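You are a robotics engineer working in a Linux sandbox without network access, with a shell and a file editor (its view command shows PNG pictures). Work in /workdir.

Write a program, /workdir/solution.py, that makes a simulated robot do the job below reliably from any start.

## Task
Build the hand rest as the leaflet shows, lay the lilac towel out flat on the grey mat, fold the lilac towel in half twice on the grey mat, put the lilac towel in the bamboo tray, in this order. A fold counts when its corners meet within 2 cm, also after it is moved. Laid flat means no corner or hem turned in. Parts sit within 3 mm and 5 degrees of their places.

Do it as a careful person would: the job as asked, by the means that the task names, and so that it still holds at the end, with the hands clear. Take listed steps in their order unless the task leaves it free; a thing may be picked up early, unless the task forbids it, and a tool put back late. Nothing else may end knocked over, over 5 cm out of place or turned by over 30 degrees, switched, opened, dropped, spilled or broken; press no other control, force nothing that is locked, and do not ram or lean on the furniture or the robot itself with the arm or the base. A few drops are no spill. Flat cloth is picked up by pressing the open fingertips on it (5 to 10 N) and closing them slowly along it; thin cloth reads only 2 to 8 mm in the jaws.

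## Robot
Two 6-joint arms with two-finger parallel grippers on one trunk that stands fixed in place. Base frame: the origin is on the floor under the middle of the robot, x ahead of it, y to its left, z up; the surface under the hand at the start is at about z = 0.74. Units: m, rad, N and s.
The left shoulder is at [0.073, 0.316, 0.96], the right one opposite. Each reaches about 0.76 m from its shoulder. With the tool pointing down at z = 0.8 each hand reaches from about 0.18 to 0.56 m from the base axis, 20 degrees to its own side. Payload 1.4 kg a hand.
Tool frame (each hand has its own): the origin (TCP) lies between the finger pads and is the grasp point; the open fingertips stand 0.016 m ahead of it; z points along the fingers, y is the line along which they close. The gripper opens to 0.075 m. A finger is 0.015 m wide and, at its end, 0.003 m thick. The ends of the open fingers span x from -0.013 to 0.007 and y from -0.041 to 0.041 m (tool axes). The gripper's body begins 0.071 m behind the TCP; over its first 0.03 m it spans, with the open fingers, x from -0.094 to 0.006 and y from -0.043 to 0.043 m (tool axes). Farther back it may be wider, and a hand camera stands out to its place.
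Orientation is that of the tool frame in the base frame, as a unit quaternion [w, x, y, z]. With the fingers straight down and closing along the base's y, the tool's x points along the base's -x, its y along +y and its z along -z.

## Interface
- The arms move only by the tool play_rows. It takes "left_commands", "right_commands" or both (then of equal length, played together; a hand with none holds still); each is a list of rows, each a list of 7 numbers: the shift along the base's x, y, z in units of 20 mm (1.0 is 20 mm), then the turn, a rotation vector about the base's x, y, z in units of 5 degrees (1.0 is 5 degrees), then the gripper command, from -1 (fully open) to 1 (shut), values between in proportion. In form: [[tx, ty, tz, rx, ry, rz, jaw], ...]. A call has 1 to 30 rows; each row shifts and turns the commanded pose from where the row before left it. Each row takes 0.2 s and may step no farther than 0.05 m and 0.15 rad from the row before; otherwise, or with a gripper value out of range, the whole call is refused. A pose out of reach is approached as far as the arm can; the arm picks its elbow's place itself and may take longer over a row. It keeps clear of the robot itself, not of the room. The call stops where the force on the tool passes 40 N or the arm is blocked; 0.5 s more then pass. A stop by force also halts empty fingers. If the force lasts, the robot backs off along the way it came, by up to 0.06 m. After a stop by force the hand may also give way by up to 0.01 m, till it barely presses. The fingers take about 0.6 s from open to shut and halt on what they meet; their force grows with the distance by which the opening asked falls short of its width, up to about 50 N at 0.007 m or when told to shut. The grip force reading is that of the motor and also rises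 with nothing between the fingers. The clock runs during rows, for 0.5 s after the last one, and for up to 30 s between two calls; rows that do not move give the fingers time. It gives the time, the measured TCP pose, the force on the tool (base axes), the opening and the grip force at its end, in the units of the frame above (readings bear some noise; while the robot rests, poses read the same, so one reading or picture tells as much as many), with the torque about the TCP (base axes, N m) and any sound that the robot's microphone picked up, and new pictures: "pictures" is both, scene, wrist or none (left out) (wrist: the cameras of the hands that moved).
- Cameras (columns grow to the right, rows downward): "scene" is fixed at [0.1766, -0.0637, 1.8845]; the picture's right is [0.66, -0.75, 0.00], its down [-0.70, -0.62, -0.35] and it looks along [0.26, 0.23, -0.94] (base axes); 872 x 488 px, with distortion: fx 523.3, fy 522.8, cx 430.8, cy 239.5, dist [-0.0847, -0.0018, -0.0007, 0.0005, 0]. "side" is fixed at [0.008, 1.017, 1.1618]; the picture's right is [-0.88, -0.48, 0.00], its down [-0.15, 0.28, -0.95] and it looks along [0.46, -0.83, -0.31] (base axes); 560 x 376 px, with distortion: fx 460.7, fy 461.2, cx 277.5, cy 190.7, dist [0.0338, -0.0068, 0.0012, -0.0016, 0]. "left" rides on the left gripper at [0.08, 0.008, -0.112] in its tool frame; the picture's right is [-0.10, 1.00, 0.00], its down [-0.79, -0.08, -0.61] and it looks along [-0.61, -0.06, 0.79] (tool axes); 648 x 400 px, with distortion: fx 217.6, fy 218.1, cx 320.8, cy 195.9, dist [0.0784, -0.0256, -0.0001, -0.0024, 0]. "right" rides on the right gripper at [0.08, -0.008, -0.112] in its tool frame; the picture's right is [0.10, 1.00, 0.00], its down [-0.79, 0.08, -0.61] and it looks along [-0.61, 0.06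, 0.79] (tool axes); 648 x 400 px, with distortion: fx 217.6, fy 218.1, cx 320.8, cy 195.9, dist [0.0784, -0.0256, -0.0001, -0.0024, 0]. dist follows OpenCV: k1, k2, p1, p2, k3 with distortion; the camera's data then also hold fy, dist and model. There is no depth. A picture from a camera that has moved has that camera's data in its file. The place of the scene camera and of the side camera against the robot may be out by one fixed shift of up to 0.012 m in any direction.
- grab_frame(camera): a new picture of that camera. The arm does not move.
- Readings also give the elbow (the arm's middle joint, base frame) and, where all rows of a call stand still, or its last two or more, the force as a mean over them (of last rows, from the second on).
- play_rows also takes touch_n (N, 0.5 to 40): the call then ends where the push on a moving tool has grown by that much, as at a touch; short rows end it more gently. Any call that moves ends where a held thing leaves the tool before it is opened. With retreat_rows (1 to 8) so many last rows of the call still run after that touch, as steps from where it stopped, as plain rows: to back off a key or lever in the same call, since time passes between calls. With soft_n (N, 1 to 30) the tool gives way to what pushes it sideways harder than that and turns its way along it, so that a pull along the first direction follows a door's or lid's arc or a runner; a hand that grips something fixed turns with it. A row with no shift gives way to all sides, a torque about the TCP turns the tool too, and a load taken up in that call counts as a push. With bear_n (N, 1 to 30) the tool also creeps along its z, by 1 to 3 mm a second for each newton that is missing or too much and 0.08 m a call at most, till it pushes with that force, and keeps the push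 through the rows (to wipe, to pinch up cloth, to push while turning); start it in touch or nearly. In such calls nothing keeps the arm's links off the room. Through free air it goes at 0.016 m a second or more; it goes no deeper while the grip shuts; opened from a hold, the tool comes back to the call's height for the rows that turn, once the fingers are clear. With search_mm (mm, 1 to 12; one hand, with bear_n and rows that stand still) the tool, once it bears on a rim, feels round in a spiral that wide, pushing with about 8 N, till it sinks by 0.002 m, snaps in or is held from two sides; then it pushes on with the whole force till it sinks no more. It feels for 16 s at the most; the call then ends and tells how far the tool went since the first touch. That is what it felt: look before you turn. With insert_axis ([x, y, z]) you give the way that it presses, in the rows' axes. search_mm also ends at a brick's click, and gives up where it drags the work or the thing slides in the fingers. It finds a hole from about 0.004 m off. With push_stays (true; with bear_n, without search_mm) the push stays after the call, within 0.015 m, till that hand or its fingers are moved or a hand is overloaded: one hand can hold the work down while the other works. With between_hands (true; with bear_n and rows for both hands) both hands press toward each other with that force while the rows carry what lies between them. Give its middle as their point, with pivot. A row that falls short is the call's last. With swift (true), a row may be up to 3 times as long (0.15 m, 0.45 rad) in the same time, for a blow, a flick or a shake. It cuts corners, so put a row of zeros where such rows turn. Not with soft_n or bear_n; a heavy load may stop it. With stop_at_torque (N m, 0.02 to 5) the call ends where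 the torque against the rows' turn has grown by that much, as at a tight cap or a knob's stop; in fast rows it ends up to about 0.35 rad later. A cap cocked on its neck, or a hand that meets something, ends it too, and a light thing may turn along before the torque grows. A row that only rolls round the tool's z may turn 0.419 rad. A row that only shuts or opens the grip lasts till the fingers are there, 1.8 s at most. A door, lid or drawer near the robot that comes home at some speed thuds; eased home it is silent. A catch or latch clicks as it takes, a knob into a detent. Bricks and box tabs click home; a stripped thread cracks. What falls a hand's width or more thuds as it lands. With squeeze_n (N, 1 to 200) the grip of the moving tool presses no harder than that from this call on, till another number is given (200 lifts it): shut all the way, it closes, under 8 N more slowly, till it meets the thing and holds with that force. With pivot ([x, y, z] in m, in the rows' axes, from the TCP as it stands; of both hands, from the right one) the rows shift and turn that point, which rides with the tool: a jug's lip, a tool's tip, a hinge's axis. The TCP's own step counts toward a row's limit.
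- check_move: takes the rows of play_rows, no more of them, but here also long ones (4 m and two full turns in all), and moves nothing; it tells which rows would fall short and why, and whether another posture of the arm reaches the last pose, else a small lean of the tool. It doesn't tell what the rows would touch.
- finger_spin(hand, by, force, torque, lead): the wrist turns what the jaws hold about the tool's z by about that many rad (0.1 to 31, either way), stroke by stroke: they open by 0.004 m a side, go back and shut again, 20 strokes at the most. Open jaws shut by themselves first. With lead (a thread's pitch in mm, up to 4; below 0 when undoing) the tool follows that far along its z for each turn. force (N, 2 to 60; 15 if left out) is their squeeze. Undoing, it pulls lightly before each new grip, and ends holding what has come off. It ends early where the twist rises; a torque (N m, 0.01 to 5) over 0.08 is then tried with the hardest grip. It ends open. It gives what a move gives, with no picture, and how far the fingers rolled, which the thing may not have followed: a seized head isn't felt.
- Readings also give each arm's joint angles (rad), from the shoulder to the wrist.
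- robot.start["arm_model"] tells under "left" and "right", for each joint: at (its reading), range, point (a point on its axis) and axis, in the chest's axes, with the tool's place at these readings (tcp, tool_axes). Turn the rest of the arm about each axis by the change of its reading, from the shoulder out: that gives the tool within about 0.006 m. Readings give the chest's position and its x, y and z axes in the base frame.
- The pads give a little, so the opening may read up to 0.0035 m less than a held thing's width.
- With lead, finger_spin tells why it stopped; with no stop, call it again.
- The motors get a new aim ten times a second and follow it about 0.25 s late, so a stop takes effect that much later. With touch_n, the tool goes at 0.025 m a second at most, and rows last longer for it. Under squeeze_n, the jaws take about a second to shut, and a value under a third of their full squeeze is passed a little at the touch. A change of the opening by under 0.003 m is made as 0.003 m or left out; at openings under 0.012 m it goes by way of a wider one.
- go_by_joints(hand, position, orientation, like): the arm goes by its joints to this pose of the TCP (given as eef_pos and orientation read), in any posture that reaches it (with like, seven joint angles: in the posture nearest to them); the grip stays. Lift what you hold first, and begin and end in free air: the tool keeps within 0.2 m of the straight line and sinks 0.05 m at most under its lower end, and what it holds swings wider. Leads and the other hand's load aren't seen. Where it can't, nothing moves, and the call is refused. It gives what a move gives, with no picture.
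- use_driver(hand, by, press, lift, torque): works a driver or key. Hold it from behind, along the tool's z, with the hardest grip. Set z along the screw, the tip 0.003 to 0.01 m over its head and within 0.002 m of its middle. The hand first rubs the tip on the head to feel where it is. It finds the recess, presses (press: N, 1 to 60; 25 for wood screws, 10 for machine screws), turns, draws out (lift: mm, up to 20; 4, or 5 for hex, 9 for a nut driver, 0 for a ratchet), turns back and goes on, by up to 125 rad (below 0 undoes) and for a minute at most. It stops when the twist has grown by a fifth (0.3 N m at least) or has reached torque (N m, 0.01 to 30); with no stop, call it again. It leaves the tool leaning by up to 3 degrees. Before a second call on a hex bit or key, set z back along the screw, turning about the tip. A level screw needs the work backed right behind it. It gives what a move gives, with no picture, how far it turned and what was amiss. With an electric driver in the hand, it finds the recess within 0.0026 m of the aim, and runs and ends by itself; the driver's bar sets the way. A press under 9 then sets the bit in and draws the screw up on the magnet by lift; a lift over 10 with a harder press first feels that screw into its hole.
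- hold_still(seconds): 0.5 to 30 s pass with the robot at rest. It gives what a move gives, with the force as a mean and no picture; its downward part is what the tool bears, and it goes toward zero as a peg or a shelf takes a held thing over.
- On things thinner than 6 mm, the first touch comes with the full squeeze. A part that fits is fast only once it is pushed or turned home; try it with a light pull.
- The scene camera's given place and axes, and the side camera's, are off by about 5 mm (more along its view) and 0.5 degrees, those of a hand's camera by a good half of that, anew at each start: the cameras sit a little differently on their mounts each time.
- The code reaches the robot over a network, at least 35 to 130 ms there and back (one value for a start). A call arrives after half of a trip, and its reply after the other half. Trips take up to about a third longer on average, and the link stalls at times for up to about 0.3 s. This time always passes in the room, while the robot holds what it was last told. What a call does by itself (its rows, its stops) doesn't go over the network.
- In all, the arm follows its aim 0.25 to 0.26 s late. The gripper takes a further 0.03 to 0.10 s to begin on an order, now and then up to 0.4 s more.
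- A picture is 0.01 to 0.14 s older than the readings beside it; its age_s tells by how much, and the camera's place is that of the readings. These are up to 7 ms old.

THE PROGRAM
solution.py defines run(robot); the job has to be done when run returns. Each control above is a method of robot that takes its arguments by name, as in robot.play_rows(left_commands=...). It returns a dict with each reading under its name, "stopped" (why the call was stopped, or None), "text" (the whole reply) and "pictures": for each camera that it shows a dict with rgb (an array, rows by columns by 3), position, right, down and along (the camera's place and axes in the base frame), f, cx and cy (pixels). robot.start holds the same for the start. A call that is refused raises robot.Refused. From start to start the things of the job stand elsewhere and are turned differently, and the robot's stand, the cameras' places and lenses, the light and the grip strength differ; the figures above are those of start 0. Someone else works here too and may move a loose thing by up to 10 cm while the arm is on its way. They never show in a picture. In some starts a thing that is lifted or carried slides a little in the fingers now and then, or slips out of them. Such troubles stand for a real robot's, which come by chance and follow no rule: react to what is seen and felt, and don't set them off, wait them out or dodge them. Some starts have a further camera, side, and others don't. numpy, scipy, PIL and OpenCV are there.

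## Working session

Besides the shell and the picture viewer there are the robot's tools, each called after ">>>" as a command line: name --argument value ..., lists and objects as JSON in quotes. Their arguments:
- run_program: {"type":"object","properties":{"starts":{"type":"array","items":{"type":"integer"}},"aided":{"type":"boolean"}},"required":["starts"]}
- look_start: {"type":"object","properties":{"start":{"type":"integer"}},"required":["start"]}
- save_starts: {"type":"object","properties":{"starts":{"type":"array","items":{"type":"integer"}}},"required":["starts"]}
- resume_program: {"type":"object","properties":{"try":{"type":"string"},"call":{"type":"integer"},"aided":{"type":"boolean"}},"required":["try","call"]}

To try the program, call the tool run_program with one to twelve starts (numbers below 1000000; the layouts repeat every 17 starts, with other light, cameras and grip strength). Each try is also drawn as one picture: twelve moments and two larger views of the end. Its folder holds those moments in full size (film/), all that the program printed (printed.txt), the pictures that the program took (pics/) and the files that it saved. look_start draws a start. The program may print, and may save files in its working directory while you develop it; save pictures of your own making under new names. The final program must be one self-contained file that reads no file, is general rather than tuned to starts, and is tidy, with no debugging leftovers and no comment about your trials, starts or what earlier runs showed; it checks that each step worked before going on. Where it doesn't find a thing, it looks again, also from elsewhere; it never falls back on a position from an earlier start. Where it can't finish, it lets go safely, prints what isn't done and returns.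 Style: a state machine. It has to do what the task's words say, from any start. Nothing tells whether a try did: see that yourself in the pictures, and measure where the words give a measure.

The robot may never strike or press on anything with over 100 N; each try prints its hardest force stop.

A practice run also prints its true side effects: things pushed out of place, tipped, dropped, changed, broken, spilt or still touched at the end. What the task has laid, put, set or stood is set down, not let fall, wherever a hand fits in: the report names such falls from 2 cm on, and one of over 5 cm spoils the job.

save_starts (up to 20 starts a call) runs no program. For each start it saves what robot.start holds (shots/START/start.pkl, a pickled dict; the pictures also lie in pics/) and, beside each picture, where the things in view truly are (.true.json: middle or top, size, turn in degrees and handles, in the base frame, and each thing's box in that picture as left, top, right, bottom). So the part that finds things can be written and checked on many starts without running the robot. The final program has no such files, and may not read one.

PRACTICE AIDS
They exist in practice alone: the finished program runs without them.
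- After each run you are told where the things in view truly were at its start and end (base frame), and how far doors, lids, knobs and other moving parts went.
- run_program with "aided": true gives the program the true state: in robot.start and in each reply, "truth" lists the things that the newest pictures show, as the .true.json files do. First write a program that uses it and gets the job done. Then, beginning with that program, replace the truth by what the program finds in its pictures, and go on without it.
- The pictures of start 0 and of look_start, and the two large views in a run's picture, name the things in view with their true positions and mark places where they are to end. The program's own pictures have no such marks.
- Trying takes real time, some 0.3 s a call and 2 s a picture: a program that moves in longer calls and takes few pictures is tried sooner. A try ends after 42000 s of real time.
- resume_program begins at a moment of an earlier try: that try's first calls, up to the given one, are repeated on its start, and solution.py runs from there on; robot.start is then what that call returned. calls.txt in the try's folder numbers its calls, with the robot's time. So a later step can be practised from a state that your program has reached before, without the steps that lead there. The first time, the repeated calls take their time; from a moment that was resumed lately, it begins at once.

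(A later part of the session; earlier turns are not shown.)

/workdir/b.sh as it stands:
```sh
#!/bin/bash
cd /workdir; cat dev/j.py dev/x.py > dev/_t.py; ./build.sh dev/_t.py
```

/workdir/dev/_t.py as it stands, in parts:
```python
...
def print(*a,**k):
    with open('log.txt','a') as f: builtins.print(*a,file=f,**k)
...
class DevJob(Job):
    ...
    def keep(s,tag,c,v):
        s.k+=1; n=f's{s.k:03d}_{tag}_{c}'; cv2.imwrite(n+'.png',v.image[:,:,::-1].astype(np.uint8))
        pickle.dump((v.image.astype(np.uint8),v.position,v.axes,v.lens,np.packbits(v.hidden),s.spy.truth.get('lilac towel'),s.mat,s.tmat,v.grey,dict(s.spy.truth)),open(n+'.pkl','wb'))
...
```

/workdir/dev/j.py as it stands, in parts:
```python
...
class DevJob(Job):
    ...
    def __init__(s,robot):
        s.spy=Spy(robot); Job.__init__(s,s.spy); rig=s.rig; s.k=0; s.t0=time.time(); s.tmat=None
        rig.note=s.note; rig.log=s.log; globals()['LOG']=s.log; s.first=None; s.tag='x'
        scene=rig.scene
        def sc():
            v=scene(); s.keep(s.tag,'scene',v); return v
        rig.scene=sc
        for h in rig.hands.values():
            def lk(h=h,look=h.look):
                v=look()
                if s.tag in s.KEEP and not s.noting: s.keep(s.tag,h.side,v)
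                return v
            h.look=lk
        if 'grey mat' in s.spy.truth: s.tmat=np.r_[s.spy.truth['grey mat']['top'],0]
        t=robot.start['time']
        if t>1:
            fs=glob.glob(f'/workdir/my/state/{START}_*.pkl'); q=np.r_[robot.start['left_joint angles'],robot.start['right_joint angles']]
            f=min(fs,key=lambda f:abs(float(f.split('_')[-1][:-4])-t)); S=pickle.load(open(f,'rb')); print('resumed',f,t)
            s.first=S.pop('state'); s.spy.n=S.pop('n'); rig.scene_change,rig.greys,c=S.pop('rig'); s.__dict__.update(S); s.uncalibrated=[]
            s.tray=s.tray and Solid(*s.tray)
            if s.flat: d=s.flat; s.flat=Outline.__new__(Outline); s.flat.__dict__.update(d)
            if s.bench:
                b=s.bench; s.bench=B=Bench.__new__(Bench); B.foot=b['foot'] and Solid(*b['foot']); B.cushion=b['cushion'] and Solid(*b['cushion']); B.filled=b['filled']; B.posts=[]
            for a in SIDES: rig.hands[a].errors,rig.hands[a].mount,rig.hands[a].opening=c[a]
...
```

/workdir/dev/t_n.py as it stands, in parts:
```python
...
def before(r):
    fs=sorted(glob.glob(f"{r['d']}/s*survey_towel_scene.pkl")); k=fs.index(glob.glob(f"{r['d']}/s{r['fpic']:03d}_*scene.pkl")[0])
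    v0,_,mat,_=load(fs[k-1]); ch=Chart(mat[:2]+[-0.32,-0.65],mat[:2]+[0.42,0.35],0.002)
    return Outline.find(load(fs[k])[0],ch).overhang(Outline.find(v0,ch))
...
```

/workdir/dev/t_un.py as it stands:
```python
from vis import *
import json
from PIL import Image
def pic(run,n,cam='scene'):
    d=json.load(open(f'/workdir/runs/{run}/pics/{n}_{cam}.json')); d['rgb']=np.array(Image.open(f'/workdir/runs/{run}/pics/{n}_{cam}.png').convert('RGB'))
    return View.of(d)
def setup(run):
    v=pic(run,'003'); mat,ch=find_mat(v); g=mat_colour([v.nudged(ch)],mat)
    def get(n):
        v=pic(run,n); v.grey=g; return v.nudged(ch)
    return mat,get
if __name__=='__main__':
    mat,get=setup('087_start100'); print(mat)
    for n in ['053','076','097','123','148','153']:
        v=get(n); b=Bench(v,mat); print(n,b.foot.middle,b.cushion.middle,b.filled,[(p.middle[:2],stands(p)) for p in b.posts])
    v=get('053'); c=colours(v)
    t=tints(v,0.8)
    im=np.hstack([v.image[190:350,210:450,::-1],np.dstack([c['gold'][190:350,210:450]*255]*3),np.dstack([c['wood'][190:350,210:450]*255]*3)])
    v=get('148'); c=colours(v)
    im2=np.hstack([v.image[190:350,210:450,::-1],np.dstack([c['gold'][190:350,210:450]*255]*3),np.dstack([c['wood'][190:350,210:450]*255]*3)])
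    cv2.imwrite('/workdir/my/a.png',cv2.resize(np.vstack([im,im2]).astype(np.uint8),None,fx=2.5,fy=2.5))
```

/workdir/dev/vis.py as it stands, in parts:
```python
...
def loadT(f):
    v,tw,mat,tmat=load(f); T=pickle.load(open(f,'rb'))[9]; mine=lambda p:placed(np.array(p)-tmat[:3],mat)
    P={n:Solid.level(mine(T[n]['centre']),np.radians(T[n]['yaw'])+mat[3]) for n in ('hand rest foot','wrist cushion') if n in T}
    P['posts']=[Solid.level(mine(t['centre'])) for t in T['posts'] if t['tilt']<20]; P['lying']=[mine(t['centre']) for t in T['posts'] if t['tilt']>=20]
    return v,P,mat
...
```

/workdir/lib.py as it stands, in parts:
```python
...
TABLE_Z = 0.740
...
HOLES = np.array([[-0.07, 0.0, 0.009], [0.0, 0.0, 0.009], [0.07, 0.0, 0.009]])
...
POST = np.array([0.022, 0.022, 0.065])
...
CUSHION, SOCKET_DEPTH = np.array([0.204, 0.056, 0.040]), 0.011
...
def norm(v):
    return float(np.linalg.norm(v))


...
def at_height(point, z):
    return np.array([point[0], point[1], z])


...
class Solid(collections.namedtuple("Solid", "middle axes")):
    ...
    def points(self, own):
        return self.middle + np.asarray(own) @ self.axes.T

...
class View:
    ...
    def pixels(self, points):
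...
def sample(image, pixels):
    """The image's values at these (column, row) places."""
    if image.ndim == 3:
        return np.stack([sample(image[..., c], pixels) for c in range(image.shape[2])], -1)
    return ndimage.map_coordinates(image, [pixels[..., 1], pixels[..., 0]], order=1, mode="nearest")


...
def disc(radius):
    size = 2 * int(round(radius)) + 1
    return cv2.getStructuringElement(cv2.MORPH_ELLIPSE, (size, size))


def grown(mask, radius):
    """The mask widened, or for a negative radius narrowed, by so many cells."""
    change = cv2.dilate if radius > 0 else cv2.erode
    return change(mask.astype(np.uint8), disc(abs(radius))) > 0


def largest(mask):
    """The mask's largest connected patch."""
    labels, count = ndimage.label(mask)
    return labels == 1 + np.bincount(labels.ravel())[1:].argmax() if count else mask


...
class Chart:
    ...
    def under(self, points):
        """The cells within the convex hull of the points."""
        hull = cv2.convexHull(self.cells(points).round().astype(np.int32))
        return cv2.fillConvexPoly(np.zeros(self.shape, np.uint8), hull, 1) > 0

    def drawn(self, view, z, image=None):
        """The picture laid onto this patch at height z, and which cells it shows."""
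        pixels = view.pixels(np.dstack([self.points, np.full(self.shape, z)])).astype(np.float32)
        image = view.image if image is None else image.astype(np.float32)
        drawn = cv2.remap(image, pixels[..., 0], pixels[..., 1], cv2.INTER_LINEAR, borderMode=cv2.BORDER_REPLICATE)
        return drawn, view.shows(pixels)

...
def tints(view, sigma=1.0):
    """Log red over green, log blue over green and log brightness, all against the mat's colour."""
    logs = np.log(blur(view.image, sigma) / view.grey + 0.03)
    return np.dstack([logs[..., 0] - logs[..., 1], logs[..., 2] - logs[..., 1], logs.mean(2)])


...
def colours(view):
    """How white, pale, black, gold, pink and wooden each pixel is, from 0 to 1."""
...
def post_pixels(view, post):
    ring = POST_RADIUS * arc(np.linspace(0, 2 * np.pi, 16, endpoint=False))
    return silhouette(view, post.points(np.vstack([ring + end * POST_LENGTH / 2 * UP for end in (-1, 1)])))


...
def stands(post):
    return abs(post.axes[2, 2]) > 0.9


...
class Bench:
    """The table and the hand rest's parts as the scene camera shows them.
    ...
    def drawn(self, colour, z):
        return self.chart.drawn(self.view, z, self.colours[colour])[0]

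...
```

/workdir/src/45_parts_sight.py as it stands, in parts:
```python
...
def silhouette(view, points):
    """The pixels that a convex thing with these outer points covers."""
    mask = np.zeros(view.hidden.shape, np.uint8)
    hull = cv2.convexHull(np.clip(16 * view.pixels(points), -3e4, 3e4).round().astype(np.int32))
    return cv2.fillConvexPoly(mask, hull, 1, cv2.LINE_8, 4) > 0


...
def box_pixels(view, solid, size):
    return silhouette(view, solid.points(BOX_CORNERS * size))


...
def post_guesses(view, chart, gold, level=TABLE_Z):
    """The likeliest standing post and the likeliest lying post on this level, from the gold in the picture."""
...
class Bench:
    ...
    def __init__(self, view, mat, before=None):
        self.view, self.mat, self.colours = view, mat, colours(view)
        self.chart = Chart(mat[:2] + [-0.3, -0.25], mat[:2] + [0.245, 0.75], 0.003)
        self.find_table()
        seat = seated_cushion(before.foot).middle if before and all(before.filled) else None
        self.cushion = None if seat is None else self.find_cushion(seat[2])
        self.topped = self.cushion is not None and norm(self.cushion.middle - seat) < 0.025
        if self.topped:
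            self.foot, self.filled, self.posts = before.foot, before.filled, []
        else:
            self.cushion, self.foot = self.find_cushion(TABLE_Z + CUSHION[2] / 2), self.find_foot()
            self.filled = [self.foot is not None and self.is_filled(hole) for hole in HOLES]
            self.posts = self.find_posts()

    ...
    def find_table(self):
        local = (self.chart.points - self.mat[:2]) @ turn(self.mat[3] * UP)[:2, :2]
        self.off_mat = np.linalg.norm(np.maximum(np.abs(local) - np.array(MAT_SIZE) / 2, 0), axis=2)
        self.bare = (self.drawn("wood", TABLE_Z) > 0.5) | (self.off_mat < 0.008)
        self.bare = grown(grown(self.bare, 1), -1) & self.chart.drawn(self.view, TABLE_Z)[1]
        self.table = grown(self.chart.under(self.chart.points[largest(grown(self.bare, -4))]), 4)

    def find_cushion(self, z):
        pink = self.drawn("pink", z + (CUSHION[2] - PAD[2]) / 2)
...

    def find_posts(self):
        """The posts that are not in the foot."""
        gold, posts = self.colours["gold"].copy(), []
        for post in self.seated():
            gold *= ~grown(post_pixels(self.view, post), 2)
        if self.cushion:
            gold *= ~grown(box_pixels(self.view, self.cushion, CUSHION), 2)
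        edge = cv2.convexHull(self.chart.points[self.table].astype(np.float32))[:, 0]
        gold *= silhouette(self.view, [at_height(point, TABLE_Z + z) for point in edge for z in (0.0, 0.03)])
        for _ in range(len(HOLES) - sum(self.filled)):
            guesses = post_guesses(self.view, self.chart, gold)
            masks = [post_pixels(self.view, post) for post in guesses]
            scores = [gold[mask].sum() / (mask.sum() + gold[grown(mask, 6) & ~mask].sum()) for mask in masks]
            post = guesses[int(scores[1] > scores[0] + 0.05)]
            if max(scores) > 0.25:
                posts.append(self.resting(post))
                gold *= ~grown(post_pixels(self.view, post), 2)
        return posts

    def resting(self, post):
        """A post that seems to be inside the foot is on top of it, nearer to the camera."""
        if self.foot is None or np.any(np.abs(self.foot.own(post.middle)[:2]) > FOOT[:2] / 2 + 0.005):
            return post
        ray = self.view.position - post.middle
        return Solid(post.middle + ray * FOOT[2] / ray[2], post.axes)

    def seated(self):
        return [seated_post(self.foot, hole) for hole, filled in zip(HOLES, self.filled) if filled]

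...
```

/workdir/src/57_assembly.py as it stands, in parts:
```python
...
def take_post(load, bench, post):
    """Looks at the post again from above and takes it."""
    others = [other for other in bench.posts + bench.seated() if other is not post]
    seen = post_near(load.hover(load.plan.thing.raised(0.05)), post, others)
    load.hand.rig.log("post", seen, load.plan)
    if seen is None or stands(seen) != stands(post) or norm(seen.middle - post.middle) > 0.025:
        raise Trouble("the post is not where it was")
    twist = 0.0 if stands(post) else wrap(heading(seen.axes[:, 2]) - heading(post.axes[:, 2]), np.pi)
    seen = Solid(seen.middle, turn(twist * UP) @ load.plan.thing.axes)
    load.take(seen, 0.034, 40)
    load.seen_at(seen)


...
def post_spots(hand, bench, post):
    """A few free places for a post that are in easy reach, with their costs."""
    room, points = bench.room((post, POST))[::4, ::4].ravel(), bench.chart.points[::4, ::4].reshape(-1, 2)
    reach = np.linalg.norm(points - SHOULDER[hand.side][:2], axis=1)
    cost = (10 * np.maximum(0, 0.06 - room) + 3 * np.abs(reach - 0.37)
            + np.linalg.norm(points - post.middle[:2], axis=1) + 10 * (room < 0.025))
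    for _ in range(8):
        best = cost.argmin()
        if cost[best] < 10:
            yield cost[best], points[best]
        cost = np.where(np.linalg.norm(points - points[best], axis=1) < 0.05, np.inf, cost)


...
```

```bash
cd /workdir && cat > dev/t_posts.py <<'E'
from vis import *
from multiprocessing import Pool
import collections
def one(f):
    try:
        v,P,mat=loadT(f)
        if v.grey is None: return None
        b=Bench(v,mat)
    except Exception as e: return None
    ft=P.get('hand rest foot'); 
    if b.foot is None or b.cushion is None or ft is None: return None
    if P.get('wrist cushion') and P['wrist cushion'].middle[2]>0.79: return None
    true=[(p.middle,True) for p in P['posts'] if p.middle[2]<0.7765]+[(p,False) for p in P['lying'] if p[2]>0.7]
    out=[]
    for m,st in true:
        c=min(b.posts,key=lambda p:norm((p.middle-m)[:2]),default=None)
        e=norm((c.middle-m)[:2]) if c else 1
        out.append((st,'miss' if e>0.03 else 'ok' if stands(c)==st else 'wrong',e))
    return f,out,len(b.posts)-len(true)
if __name__=='__main__':
    fs=sorted(glob.glob('/workdir/runs/0[5-9]*/s*_survey_parts_scene.pkl')+glob.glob('/workdir/runs/04*/s*_survey_parts_scene.pkl'))
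    with Pool(4) as p: R=[r for r in p.map(one,fs,8) if r]
    C=collections.Counter((st,k) for f,o,_ in R for st,k,e in o); print(len(R),C)
    for st in (True,False):
        e=np.array([e for f,o,_ in R for s,k,e in o if k=='ok' and s==st]); print(st,np.percentile(e*1000,[50,90,99,100]))
    for f,o,x in R:
        if any(k!='ok' for _,k,_ in o) or x>0: print(f[14:-23],[(st,k) for st,k,e in o if k!='ok'],x)
E
cd dev && time python3 t_posts.py | tail -60
```

```text
615 Counter({(True, 'ok'): 1044, (False, 'ok'): 38, (False, 'miss'): 12, (True, 'miss'): 4, (True, 'wrong'): 3, (False, 'wrong'): 1})
True [ 1.807  3.592  6.144 15.113]
False [2.612 2.612 3.416 3.416]
048_start10/s009 [(False, 'wrong')] 0
048_start10/s013 [(False, 'miss')] -1
048_start10/s015 [(False, 'miss')] -1
048_start10/s019 [(False, 'miss')] -1
048_start10/s021 [(False, 'miss')] -1
048_start10/s025 [(False, 'miss')] -1
048_start10/s027 [(False, 'miss')] -1
048_start10/s029 [(False, 'miss')] -1
048_start10/s031 [(False, 'miss')] -1
048_start10/s033 [(False, 'miss')] -1
048_start10/s035 [(False, 'miss')] -1
048_start10/s037 [(False, 'miss')] -1
048_start10/s039 [(False, 'miss')] -1
081_start68/s004 [(True, 'miss')] 0
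082_start85/s001 [(True, 'miss'), (True, 'wrong')] 0
082_start85/s004 [(True, 'miss'), (True, 'wrong')] 0
082_start85/s005 [(True, 'miss'), (True, 'wrong')] 0
real	4m5.181s
user	7m41.899s
sys	0m6.628s
```

```bash
cd /workdir && cat > dev/t_posts2.py <<'E'
from vis import *
from t_un import setup
ims=[]
def tile(v,b,tag):
    im=v.image[:,:,::-1].copy(); g=np.log(0.45)/np.log(im.mean()/255); im=(255*(im/255)**min(g,1)).astype(np.uint8)
    c=v.pixels(at_height(b.mat[:2]+[-0.02,0.36],TABLE_Z)).round().astype(int)
    x0,y0=max(c[0]-130,0),max(c[1]-100,0)
    gold=b.colours['gold']
    out=[]
    for src in (im,np.dstack([gold*255]*3).astype(np.uint8)):
        t=cv2.resize(src[y0:y0+200,x0:x0+260],None,fx=2,fy=2,interpolation=cv2.INTER_CUBIC); T=np.zeros((400,520,3),np.uint8); T[:t.shape[0],:t.shape[1]]=t
        for p in b.posts:
            m=post_pixels(v,p)[y0:y0+200,x0:x0+260].astype(np.uint8); m=cv2.resize(m,None,fx=2,fy=2,interpolation=cv2.INTER_NEAREST)
            cs,_=cv2.findContours(m,cv2.RETR_EXTERNAL,cv2.CHAIN_APPROX_NONE); cv2.drawContours(T,cs,-1,(0,255,0) if stands(p) else (0,0,255),1)
        out.append(T)
    cv2.putText(out[0],tag,(3,14),0,0.5,(0,255,0),1)
    return np.vstack(out)
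for f in ['048_start10/s013','081_start68/s004','082_start85/s001']:
    v,P,mat=loadT(f'/workdir/runs/{f}_survey_parts_scene.pkl'); b=Bench(v,mat); ims.append(tile(v,b,f)); print([p.middle for p in P['posts']],P['lying'],[p.middle for p in b.posts])
cv2.imwrite('/workdir/my/a.png',np.hstack(ims))
E
cd dev && python3 t_posts2.py
```

```text
[array([0.295, 0.211, 0.772]), array([0.284, 0.3  , 0.772])] [array([0.557, 0.259, 0.779])] [array([0.283, 0.303, 0.772]), array([0.295, 0.21 , 0.772])]
[array([0.285, 0.436, 0.772]), array([0.315, 0.346, 0.772]), array([0.297, 0.486, 0.772])] [] [array([0.294, 0.473, 0.772]), array([0.315, 0.347, 0.772]), array([0.495, 0.782, 0.751])]
[array([0.284, 0.408, 0.772]), array([0.312, 0.317, 0.772]), array([0.296, 0.457, 0.772])] [] [array([0.298, 0.464, 0.751]), array([0.313, 0.317, 0.772]), array([0.565, 0.74 , 0.751])]
```

View /workdir/my/a.png

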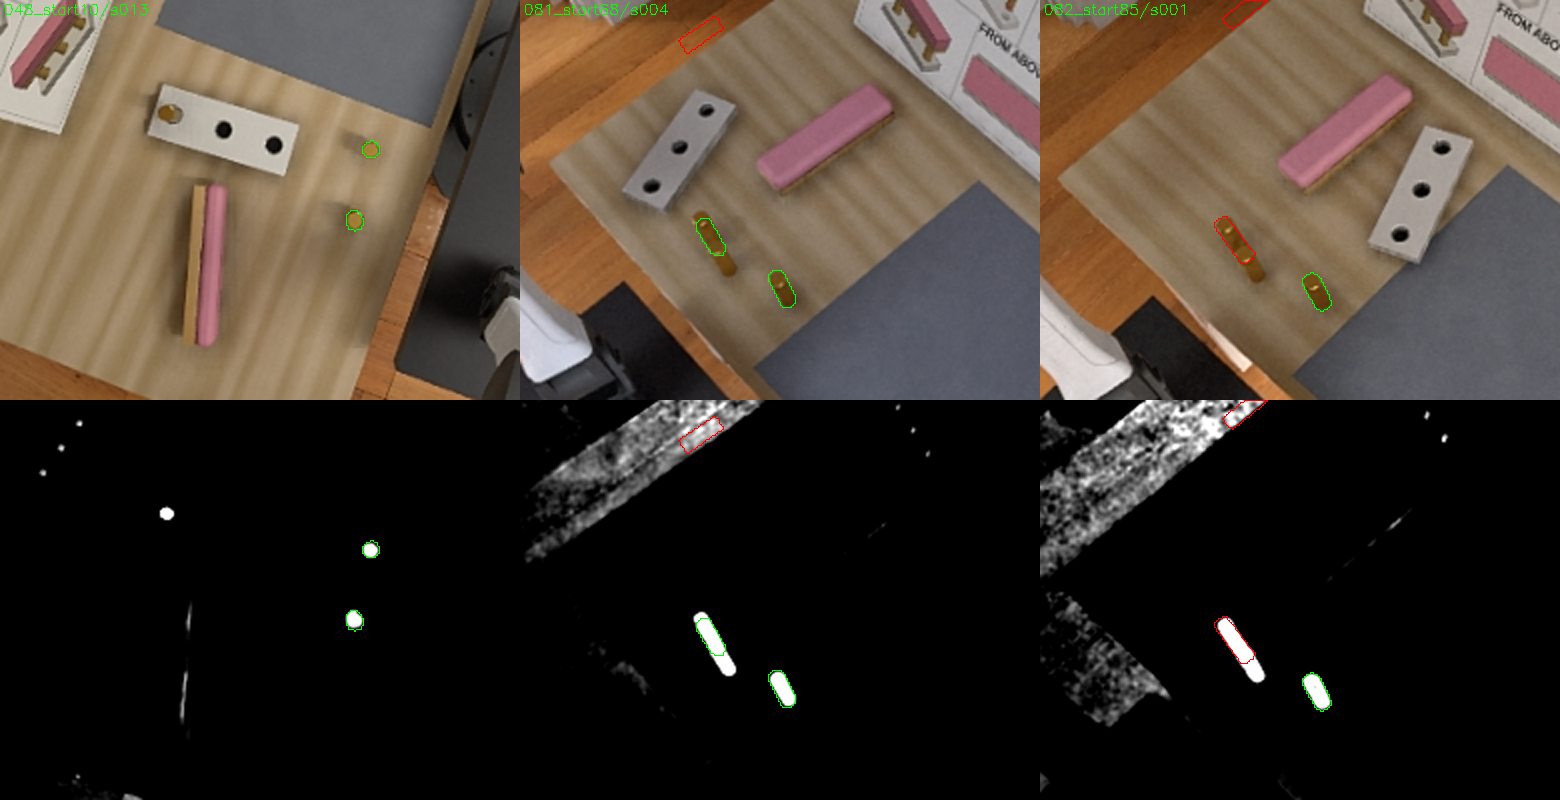

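```bash
cd /workdir && cp -r src my/src_ctx13 && python3 - <<'E'
import sys; sys.path.insert(0,'dev')
from ed import *
f='src/45_parts_sight.py'
s=open(f).read()
a=s.index('    def find_posts(self):'); b=s.index('    def resting(self, post):')
new='''    def find_posts(self):
        """The posts that are not in the foot: each in turn is put where it covers most gold that the others leave."""
        edge = cv2.convexHull(self.chart.points[self.table].astype(np.float32))[:, 0]
        counts = grown(silhouette(self.view, [at_height(point, TABLE_Z) for point in edge]), -2)
        for solid, size in [(self.cushion, CUSHION)] * bool(self.cushion) + [(post, POST) for post in self.seated()]:
            counts &= ~grown(box_pixels(self.view, solid, size), 2)
        posts = [None] * (len(HOLES) - sum(self.filled))
        for k in 3 * list(range(len(posts))):
            others = [grown(post_pixels(self.view, post), 1) for post in posts[:k] + posts[k + 1:] if post]
            gain = np.minimum(self.colours["gold"] - 0.4, counts & ~np.any(others, axis=0))
            posts[k] = self.likeliest_post(gain)
        return [self.resting(post) for post in posts if post]

    def likeliest_post(self, gain):
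        """In doubt a post is as a hand's camera has shown it, and else it stands."""
        guesses = [*post_guesses(self.view, self.chart, gain), *self.close_looks]
        masks = [post_pixels(self.view, post) for post in guesses]
        scores = [trust * gain[grown(mask, 1)].sum() * (gain[mask].mean() > 0.1)
                  for mask, trust in zip(masks, [1.0, 0.85] + [1.4] * len(self.close_looks))]
        return guesses[np.argmax(scores)] if max(scores) > 0 else None

'''
s=s[:a]+new+s[b:]
s=s.replace('''        self.view, self.mat, self.colours = view, mat, colours(view)
''','''        self.view, self.mat, self.colours = view, mat, colours(view)
        self.close_looks = before.close_looks if before else []
''')
open(f,'w').write(s)
f='src/57_assembly.py'
s=open(f).read()
s=s.replace('''norm(seen.middle - post.middle) > 0.025:
        raise''','''norm(seen.middle - post.middle) > 0.025:
        bench.close_looks += [seen] if seen else []
        raise''')
s=s.replace('''            + np.linalg.norm(points - post.middle[:2], axis=1) + 10 * (room < 0.025))
''','''            + np.linalg.norm(points - post.middle[:2], axis=1) + 10 * (room < 0.025)
            + 0.4 * (bench.off_mat[::4, ::4].ravel() < 0.02))
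''')
open(f,'w').write(s)
s=open('dev/j.py').read()
s=s.replace("B.posts=[]","B.posts=[]; B.close_looks=[]")
open('dev/j.py','w').write(s)
E
cat build.sh b.sh; ./build.sh; cd dev; python3 t_posts2.py; python3 t_un.py
```

```text
#!/bin/bash
cd /workdir
python3 - "$@" <<'PY'
import sys,glob,re
parts=[open(f).read().strip('\n') for f in sorted(glob.glob('src/*.py'))]
text='\n\n\n'.join(parts)+'\n'
open('lib.py','w').write(text+'def LOG(*a): pass\n')
if sys.argv[1:]:
    text=text.replace('state = state()','state = self.step(state)')+'\n\n'+open(sys.argv[1]).read()
else:
    text=re.sub(r'(?m)^ *(LOG|(\w+\.)*rig\.(note|log))\(.*\)\n','',text)
open('solution.py','w').write(text)
PY
python3 -m py_compile solution.py && wc -l solution.py
#!/bin/bash
cd /workdir; cat dev/j.py dev/x.py > dev/_t.py; ./build.sh dev/_t.py
2426 solution.py
[array([0.295, 0.211, 0.772]), array([0.284, 0.3  , 0.772])] [array([0.557, 0.259, 0.779])] [array([0.283, 0.303, 0.772]), array([0.295, 0.21 , 0.772])]
[array([0.285, 0.436, 0.772]), array([0.315, 0.346, 0.772]), array([0.297, 0.486, 0.772])] [] [array([0.297, 0.488, 0.772]), array([0.315, 0.347, 0.772]), array([0.285, 0.434, 0.772])]
[array([0.284, 0.408, 0.772]), array([0.312, 0.317, 0.772]), array([0.296, 0.457, 0.772])] [] [array([0.283, 0.407, 0.772]), array([0.313, 0.317, 0.772]), array([0.298, 0.461, 0.772])]
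[0.496 0.159 0.741 0.001]
053 [0.561 0.377 0.749] [0.393 0.515 0.76 ] [False, False, False] [(array([0.625, 0.836]), np.True_), (array([0.586, 0.824]), np.True_), (array([0.322, 0.578]), np.True_)]
076 [0.561 0.377 0.749] [0.42  0.249 0.76 ] [False, False, False] [(array([0.619, 0.839]), np.True_), (array([0.337, 0.359]), np.False_), (array([0.559, 0.827]), np.True_)]
097 [0.423 0.532 0.749] [0.42  0.249 0.76 ] [False, False, False] [(array([0.616, 0.839]), np.True_), (array([0.337, 0.359]), np.False_), (array([0.571, 0.827]), np.True_)]
123 [0.423 0.532 0.749] [0.42  0.249 0.76 ] [False, False, False] [(array([0.616, 0.836]), np.True_), (array([0.337, 0.359]), np.False_), (array([0.571, 0.827]), np.True_)]
148 [0.423 0.532 0.749] [0.42  0.249 0.76 ] [False, False, False] [(array([0.622, 0.836]), np.True_), (array([0.58 , 0.827]), np.True_), (array([0.322, 0.578]), np.True_)]
153 [0.423 0.532 0.749] [0.42  0.249 0.76 ] [False, False, False] [(array([0.619, 0.839]), np.True_), (array([0.568, 0.827]), np.True_), (array([0.322, 0.578]), np.True_)]
```

```bash
cd /workdir && cat > dev/t_tab.py <<'E'
from vis import *
from t_un import setup
rows=[]
for run,n in [('087_start100','053'),('087_start102','')]:
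    mat,get=setup(run)
    n=n or sorted(os.path.basename(f)[:3] for f in glob.glob(f'/workdir/runs/{run}/pics/*_scene.png'))[2]
    v=get(n); b=Bench(v,mat)
    d=b.chart.drawn(v,TABLE_Z)[0][:,:,::-1]; g=lambda m:np.dstack([m*255.]*3)
    rows.append(np.hstack([d*1.3,g(b.drawn('wood',TABLE_Z)),g(b.bare),g(b.table),g(b.drawn('gold',TABLE_Z))]))
    t=tints(v,2.0)
    for p in [(0.5,0.65),(0.6,0.83),(0.4,0.83),(0.7,0.88),(0.72,0.7)]: print(p,sample(t,v.pixels(at_height(np.array(p),TABLE_Z))[None]))
cv2.imwrite('/workdir/my/a.png',cv2.resize(np.vstack(rows).clip(0,255).astype(np.uint8),None,fx=1.6,fy=1.6))
E
cd dev; python3 t_tab.py
```

```text
(0.5, 0.65) [[ 0.165 -0.337  0.318]]
(0.6, 0.83) [[ 0.579 -1.009 -0.331]]
(0.4, 0.83) [[ 0.519 -0.872 -0.224]]
(0.7, 0.88) [[ 0.158 -0.189  0.247]]
(0.72, 0.7) [[ 0.156 -0.34   0.334]]Traceback (most recent call last):
  File "/workdir/dev/t_tab.py", line 5, in <module>
    mat,get=setup(run)
            ~~~~~^^^^^
  File "/workdir/dev/t_un.py", line 8, in setup
    v=pic(run,'003'); mat,ch=find_mat(v); g=mat_colour([v.nudged(ch)],mat)
  File "/workdir/dev/t_un.py", line 5, in pic
    d=json.load(open(f'/workdir/runs/{run}/pics/{n}_{cam}.json')); d['rgb']=np.array(Image.open(f'/workdir/runs/{run}/pics/{n}_{cam}.png').convert('RGB'))
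                ~~~~^^^^^^^^^^^^^^^^^^^^^^^^^^^^^^^^^^^^^^^^^^^^
FileNotFoundError: [Errno 2] No such file or directory: '/workdir/runs/087_start102/pics/003_scene.json'
```

View /workdir/my/a.png

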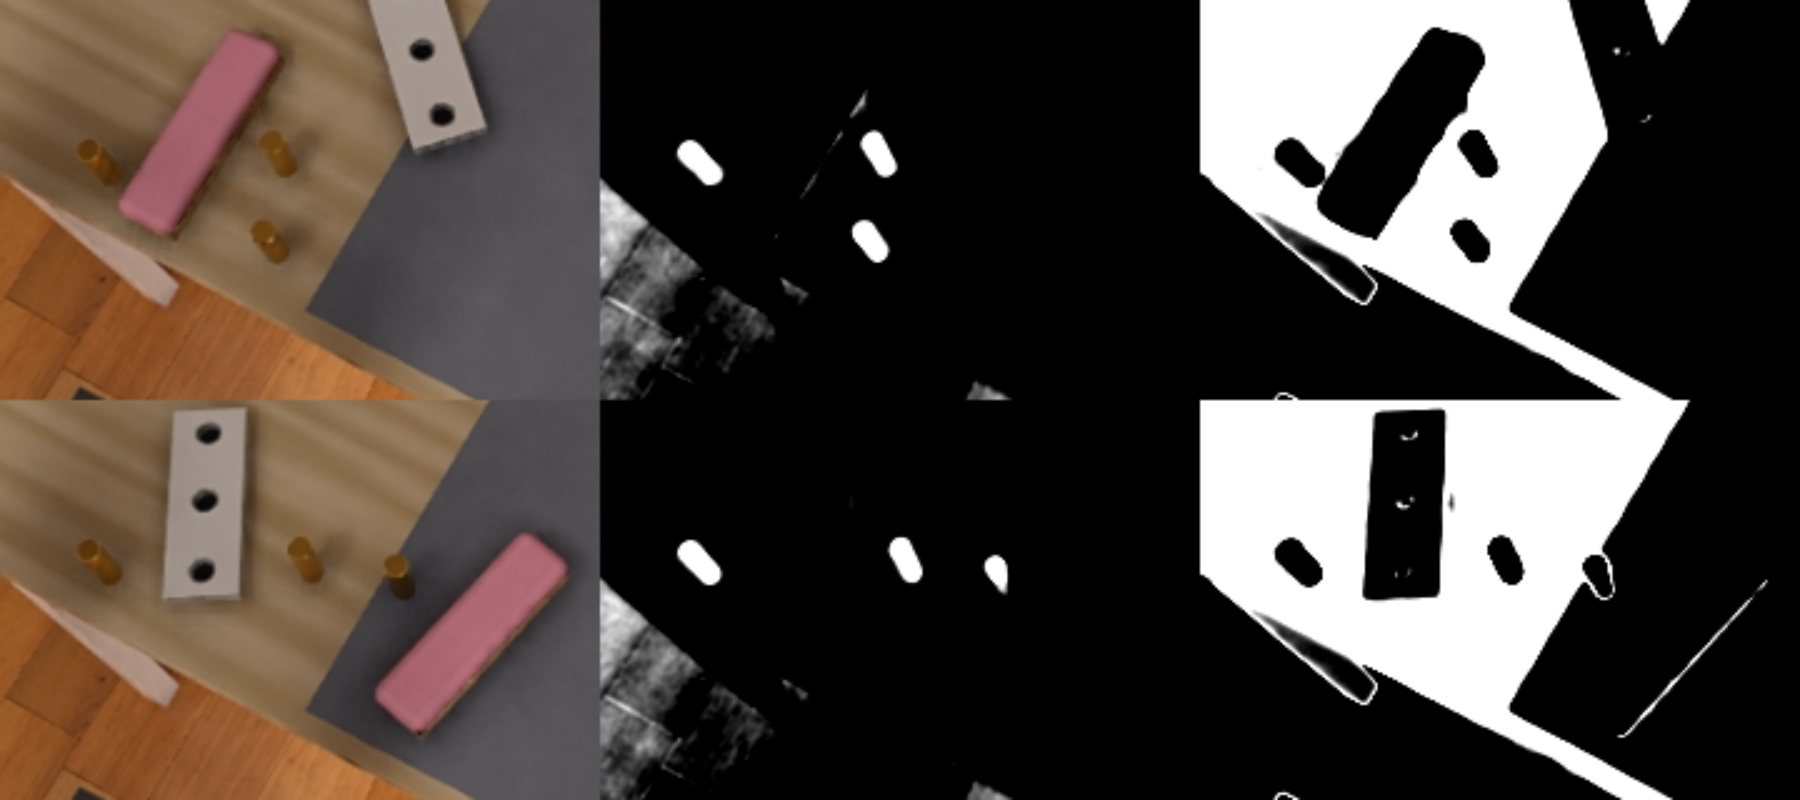

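```bash
cd /workdir && sed -i "s|v=pic(run,'003'); mat|v=pic(run,sorted(os.path.basename(f)[:3] for f in glob.glob(f'/workdir/runs/{run}/pics/*_scene.png'))[1]); mat|" dev/t_un.py && cd dev && python3 t_tab.py
```

```text
(0.5, 0.65) [[ 0.165 -0.337  0.318]]
(0.6, 0.83) [[ 0.579 -1.009 -0.331]]
(0.4, 0.83) [[ 0.519 -0.872 -0.224]]
(0.7, 0.88) [[ 0.158 -0.189  0.247]]
(0.72, 0.7) [[ 0.156 -0.34   0.334]]
(0.5, 0.65) [[ 0.195 -0.371  0.138]]
(0.6, 0.83) [[ 0.673 -0.987 -0.686]]
(0.4, 0.83) [[ 0.567 -0.83  -0.26 ]]
(0.7, 0.88) [[ 0.143 -0.136  0.197]]
(0.72, 0.7) [[ 0.193 -0.357  0.183]]
```

View /workdir/my/a.png

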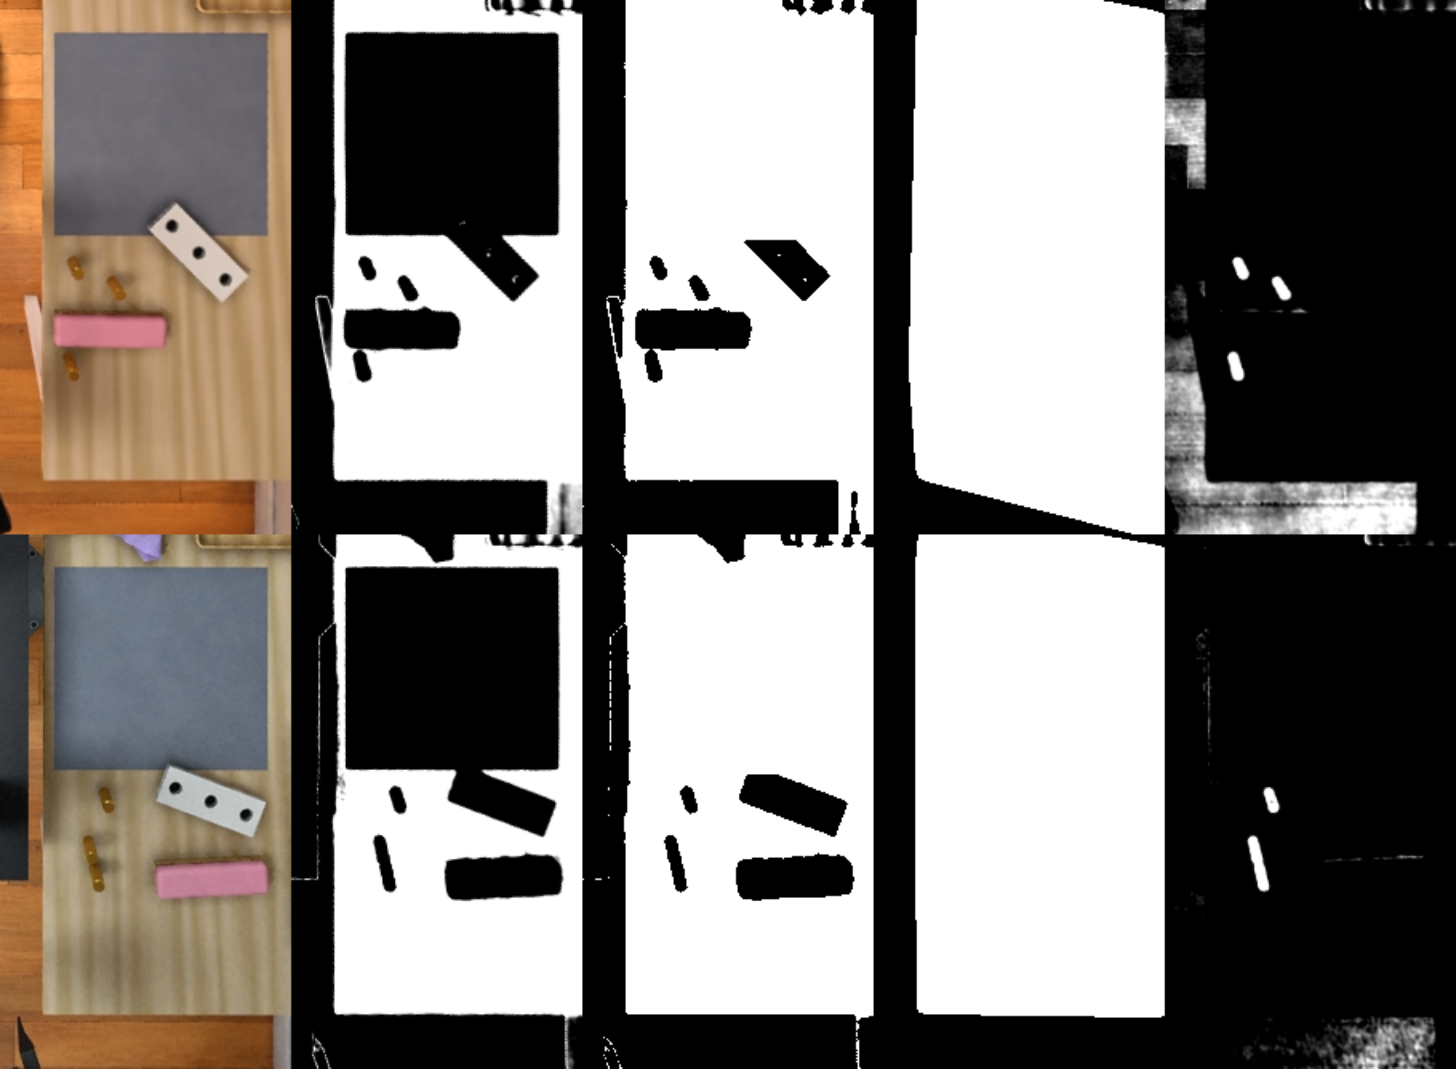

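```bash
cd /workdir && python3 - <<'E'
f='src/45_parts_sight.py'
s=open(f).read()
s=s.replace('''        self.table = grown(self.chart.under(self.chart.points[largest(grown(self.bare, -4))]), 4)
''','''        self.table = grown(self.chart.under(self.chart.points[largest(grown(self.bare, -4))]), 4)
        self.table &= np.outer(*[ndimage.binary_fill_holes(self.bare.mean(axis) > 0.5) for axis in (1, 0)])
''')
open(f,'w').write(s)
E
./build.sh; cd dev; python3 t_un.py; time python3 t_posts.py | tail -40
```

```text
2427 solution.py
[0.496 0.159 0.741 0.001]
053 [0.561 0.377 0.749] [0.393 0.515 0.76 ] [False, False, False] [(array([0.322, 0.578]), np.True_), (array([0.406, 0.437]), np.True_), (array([0.331, 0.398]), np.True_)]
076 [0.561 0.377 0.749] [0.42  0.249 0.76 ] [False, False, False] [(array([0.337, 0.359]), np.False_), (array([0.322, 0.578]), np.True_), (array([0.412, 0.395]), np.False_)]
097 [0.423 0.532 0.749] [0.42  0.249 0.76 ] [False, False, False] [(array([0.337, 0.359]), np.False_), (array([0.322, 0.578]), np.True_), (array([0.412, 0.395]), np.False_)]
123 [0.423 0.532 0.749] [0.42  0.249 0.76 ] [False, False, False] [(array([0.337, 0.359]), np.False_), (array([0.322, 0.578]), np.True_), (array([0.412, 0.41 ]), np.True_)]
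148 [0.423 0.532 0.749] [0.42  0.249 0.76 ] [False, False, False] [(array([0.322, 0.578]), np.True_), (array([0.412, 0.41 ]), np.True_), (array([0.439, 0.332]), np.True_)]
153 [0.423 0.532 0.749] [0.42  0.249 0.76 ] [False, False, False] [(array([0.322, 0.578]), np.True_), (array([0.412, 0.41 ]), np.True_), (array([0.439, 0.332]), np.True_)]
615 Counter({(True, 'ok'): 1041, (False, 'ok'): 36, (False, 'miss'): 13, (True, 'miss'): 10, (False, 'wrong'): 2})
True [1.787 3.579 5.445 8.288]
False [2.612 2.612 2.612 2.612]
048_start10/s009 [(False, 'wrong')] 0
048_start10/s013 [(False, 'miss')] -1
048_start10/s015 [(False, 'miss')] -1
048_start10/s019 [(False, 'miss')] -1
048_start10/s021 [(False, 'miss')] -1
048_start10/s025 [(False, 'miss')] -1
048_start10/s027 [(False, 'miss')] -1
048_start10/s029 [(False, 'miss')] -1
048_start10/s031 [(False, 'miss')] -1
048_start10/s033 [(False, 'miss')] -1
048_start10/s035 [(False, 'miss')] -1
048_start10/s037 [(False, 'miss')] -1
048_start10/s039 [(False, 'miss')] -1
081_start69/s001 [(True, 'miss'), (True, 'miss')] -2
081_start69/s004 [(True, 'miss'), (True, 'miss')] -2
081_start69/s008 [(True, 'miss')] -1
081_start69/s010 [(True, 'miss')] -1
081_start69/s012 [(True, 'miss')] -1
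081_start69/s016 [(True, 'miss')] -1
081_start69/s018 [(True, 'miss')] -1
081_start69/s020 [(True, 'miss')] -1
084_start92/s004 [(False, 'miss')] -1
084_start92/s006 [(False, 'wrong')] 0/workdir/lib.py:1036: RuntimeWarning: Mean of empty slice.
  scores = [trust * gain[grown(mask, 1)].sum() * (gain[mask].mean() > 0.1)
numpy/_core/_methods.py:144: RuntimeWarning: invalid value encountered in divide
  ret = ret.dtype.type(ret / rcount)
/workdir/lib.py:1036: RuntimeWarning: Mean of empty slice.
  scores = [trust * gain[grown(mask, 1)].sum() * (gain[mask].mean() > 0.1)
numpy/_core/_methods.py:144: RuntimeWarning: invalid value encountered in divide
  ret = ret.dtype.type(ret / rcount)
/workdir/lib.py:1036: RuntimeWarning: Mean of empty slice.
  scores = [trust * gain[grown(mask, 1)].sum() * (gain[mask].mean() > 0.1)
numpy/_core/_methods.py:144: RuntimeWarning: invalid value encountered in divide
  ret = ret.dtype.type(ret / rcount)

real	6m14.033s
user	11m24.570s
sys	0m4.568s
```

```bash
cd /workdir/dev && sed -i "s|for f in \['048_start10/s013','081_start68/s004','082_start85/s001'\]|for f in sys.argv[1:]|" t_posts2.py && python3 t_posts2.py 081_start69/s001 084_start92/s004 084_start92/s006 2>/dev/null
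```

```text
[array([0.384, 0.359, 0.772]), array([0.605, 0.339, 0.772]), array([0.329, 0.323, 0.772])] [] [array([0.606, 0.342, 0.772])]
[array([0.454, 0.309, 0.78 ]), array([0.525, 0.309, 0.78 ])] [array([0.416, 0.212, 0.752])] []
[array([0.454, 0.309, 0.78 ]), array([0.525, 0.309, 0.78 ])] [array([0.399, 0.24 , 0.751])] [array([0.401, 0.231, 0.772])]
```

View /workdir/my/a.png

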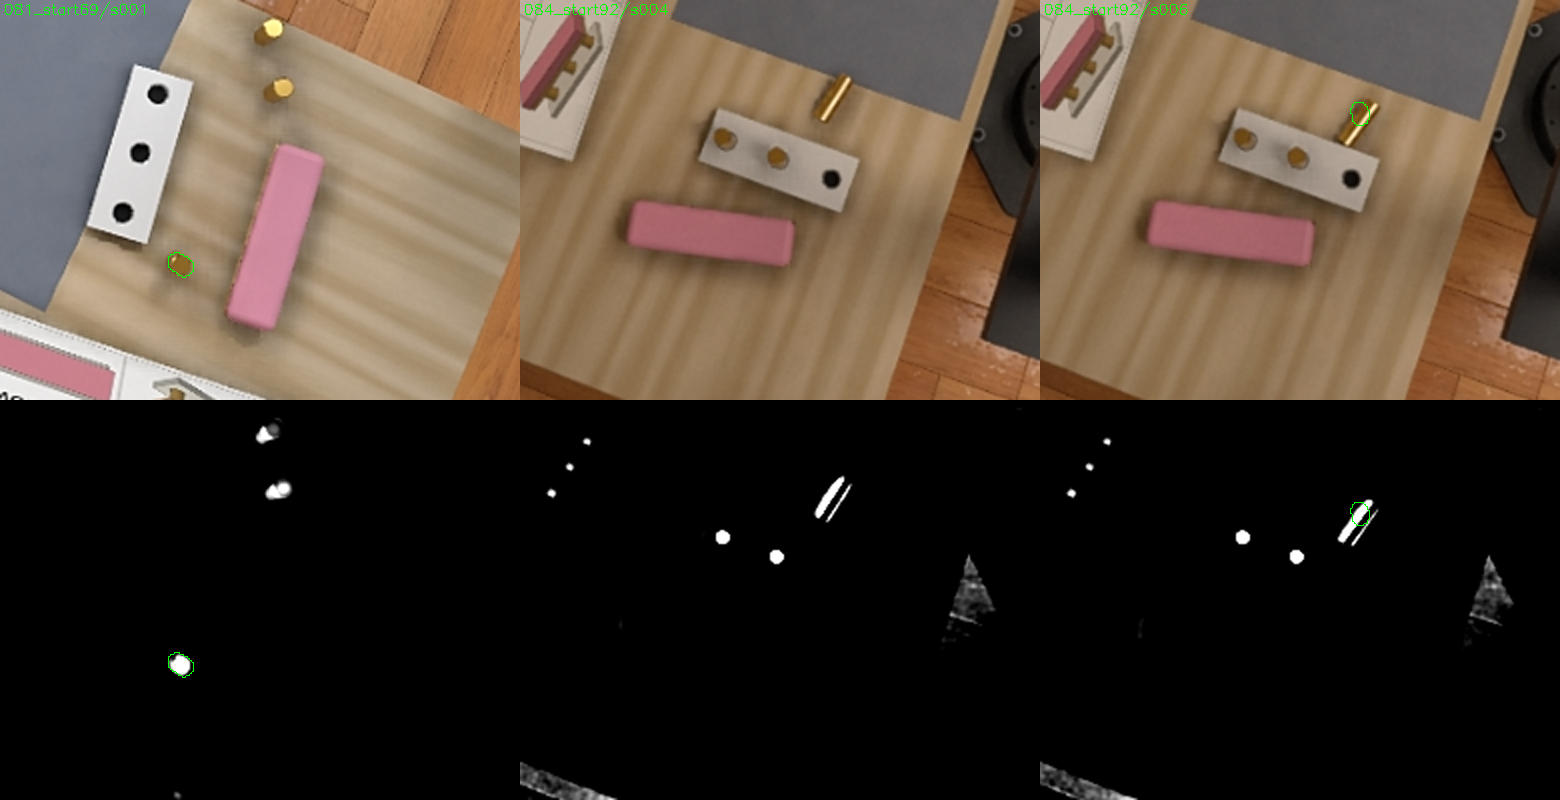

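```bash
cd /workdir && python3 - <<'E'
f='src/45_parts_sight.py'
s=open(f).read()
s=s.replace('''        posts = [None] * (len(HOLES) - sum(self.filled))
''','''        gold = cv2.morphologyEx(self.colours["gold"], cv2.MORPH_CLOSE, disc(3))
        posts = [None] * (len(HOLES) - sum(self.filled))
''')
s=s.replace('''            gain = np.minimum(self.colours["gold"] - 0.4, counts & ~np.any(others, axis=0))
            posts[k] = self.likeliest_post(gain)
''','''            posts[k] = self.likeliest_post(np.minimum(gold, 0.2 + (counts & ~np.any(others, axis=0))) - 0.25)
''')
s=s.replace('''        masks = [post_pixels(self.view, post) for post in guesses]
        scores = [trust * gain[grown(mask, 1)].sum() * (gain[mask].mean() > 0.1)
                  for mask, trust in zip(masks, [1.0, 0.85] + [1.4] * len(self.close_looks))]
        return guesses[np.argmax(scores)] if max(scores) > 0 else None
''','''        scores = [trust * gain[grown(post_pixels(self.view, post), 1)].sum()
                  for post, trust in zip(guesses, [1.0, 0.85] + [1.4] * len(self.close_looks))]
        return guesses[np.argmax(scores)] if max(scores) > 0 else None
''')
open(f,'w').write(s)
s=open('dev/t_posts.py').read()
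s=s.replace("    with Pool(4)","""    if sys.argv[1:]:
        seen=collections.Counter(); keep=[]
        for f in fs:
            k=f.split('/')[3].split('_')[1]; seen[k]+=1
            if seen[k] in (1,4) or any(x in f for x in ('081_start69','084_start92','082_start85','081_start68','086_')): keep.append(f)
        fs=keep
    with Pool(2)""")
open('dev/t_posts.py','w').write(s)
E
./build.sh; cd dev; python3 t_un.py; time python3 t_posts.py q | tail -40
```

```text
2426 solution.py
[0.496 0.159 0.741 0.001]
053 [0.561 0.377 0.749] [0.393 0.515 0.76 ] [False, False, False] [(array([0.322, 0.578]), np.True_), (array([0.406, 0.437]), np.True_), (array([0.331, 0.398]), np.True_)]
076 [0.561 0.377 0.749] [0.42  0.249 0.76 ] [False, False, False] [(array([0.412, 0.395]), np.False_), (array([0.337, 0.359]), np.False_), (array([0.322, 0.578]), np.True_)]
097 [0.423 0.532 0.749] [0.42  0.249 0.76 ] [False, False, False] [(array([0.412, 0.395]), np.False_), (array([0.337, 0.359]), np.False_), (array([0.322, 0.578]), np.True_)]
123 [0.423 0.532 0.749] [0.42  0.249 0.76 ] [False, False, False] [(array([0.337, 0.359]), np.False_), (array([0.322, 0.578]), np.True_), (array([0.412, 0.41 ]), np.True_)]
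148 [0.423 0.532 0.749] [0.42  0.249 0.76 ] [False, False, False] [(array([0.322, 0.578]), np.True_), (array([0.412, 0.41 ]), np.True_), (array([0.439, 0.332]), np.True_)]
153 [0.423 0.532 0.749] [0.42  0.249 0.76 ] [False, False, False] [(array([0.322, 0.578]), np.True_), (array([0.412, 0.41 ]), np.True_), (array([0.439, 0.332]), np.True_)]
182 Counter({(True, 'ok'): 355, (True, 'wrong'): 8, (False, 'ok'): 7, (True, 'miss'): 4, (False, 'wrong'): 1})
True [1.786 3.579 5.21  6.158]
False [1.458 3.208 4.014 4.103]
048_start10/s009 [(False, 'wrong')] 0
074_start20/s001 [(True, 'wrong'), (True, 'wrong')] -1
074_start20/s009 [(True, 'wrong'), (True, 'wrong')] -1
079_start37/s001 [(True, 'wrong'), (True, 'wrong')] -1
079_start37/s009 [(True, 'wrong'), (True, 'wrong')] 0
081_start69/s004 [(True, 'miss')] -1
081_start69/s008 [(True, 'miss')] -1
081_start69/s012 [(True, 'miss')] -1
081_start69/s016 [(True, 'miss')] -1
real	1m34.748s
user	2m52.081s
sys	0m1.604s
```

```bash
cd /workdir/dev && python3 t_posts2.py 081_start69/s004 074_start20/s001 079_start37/s009 2>/dev/null
```

```text
[array([0.384, 0.359, 0.772]), array([0.605, 0.339, 0.772]), array([0.329, 0.323, 0.772])] [] [array([0.606, 0.342, 0.772]), array([0.384, 0.36 , 0.772])]
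[array([0.381, 0.404, 0.772]), array([0.34 , 0.421, 0.772]), array([0.386, 0.571, 0.772])] [] [array([0.387, 0.574, 0.772]), array([0.363, 0.418, 0.751])]
[array([0.386, 0.395, 0.772]), array([0.345, 0.412, 0.772]), array([0.39 , 0.562, 0.772])] [] [array([0.39 , 0.563, 0.772]), array([0.366, 0.404, 0.751]), array([ 0.639, -0.133,  0.751])]
```

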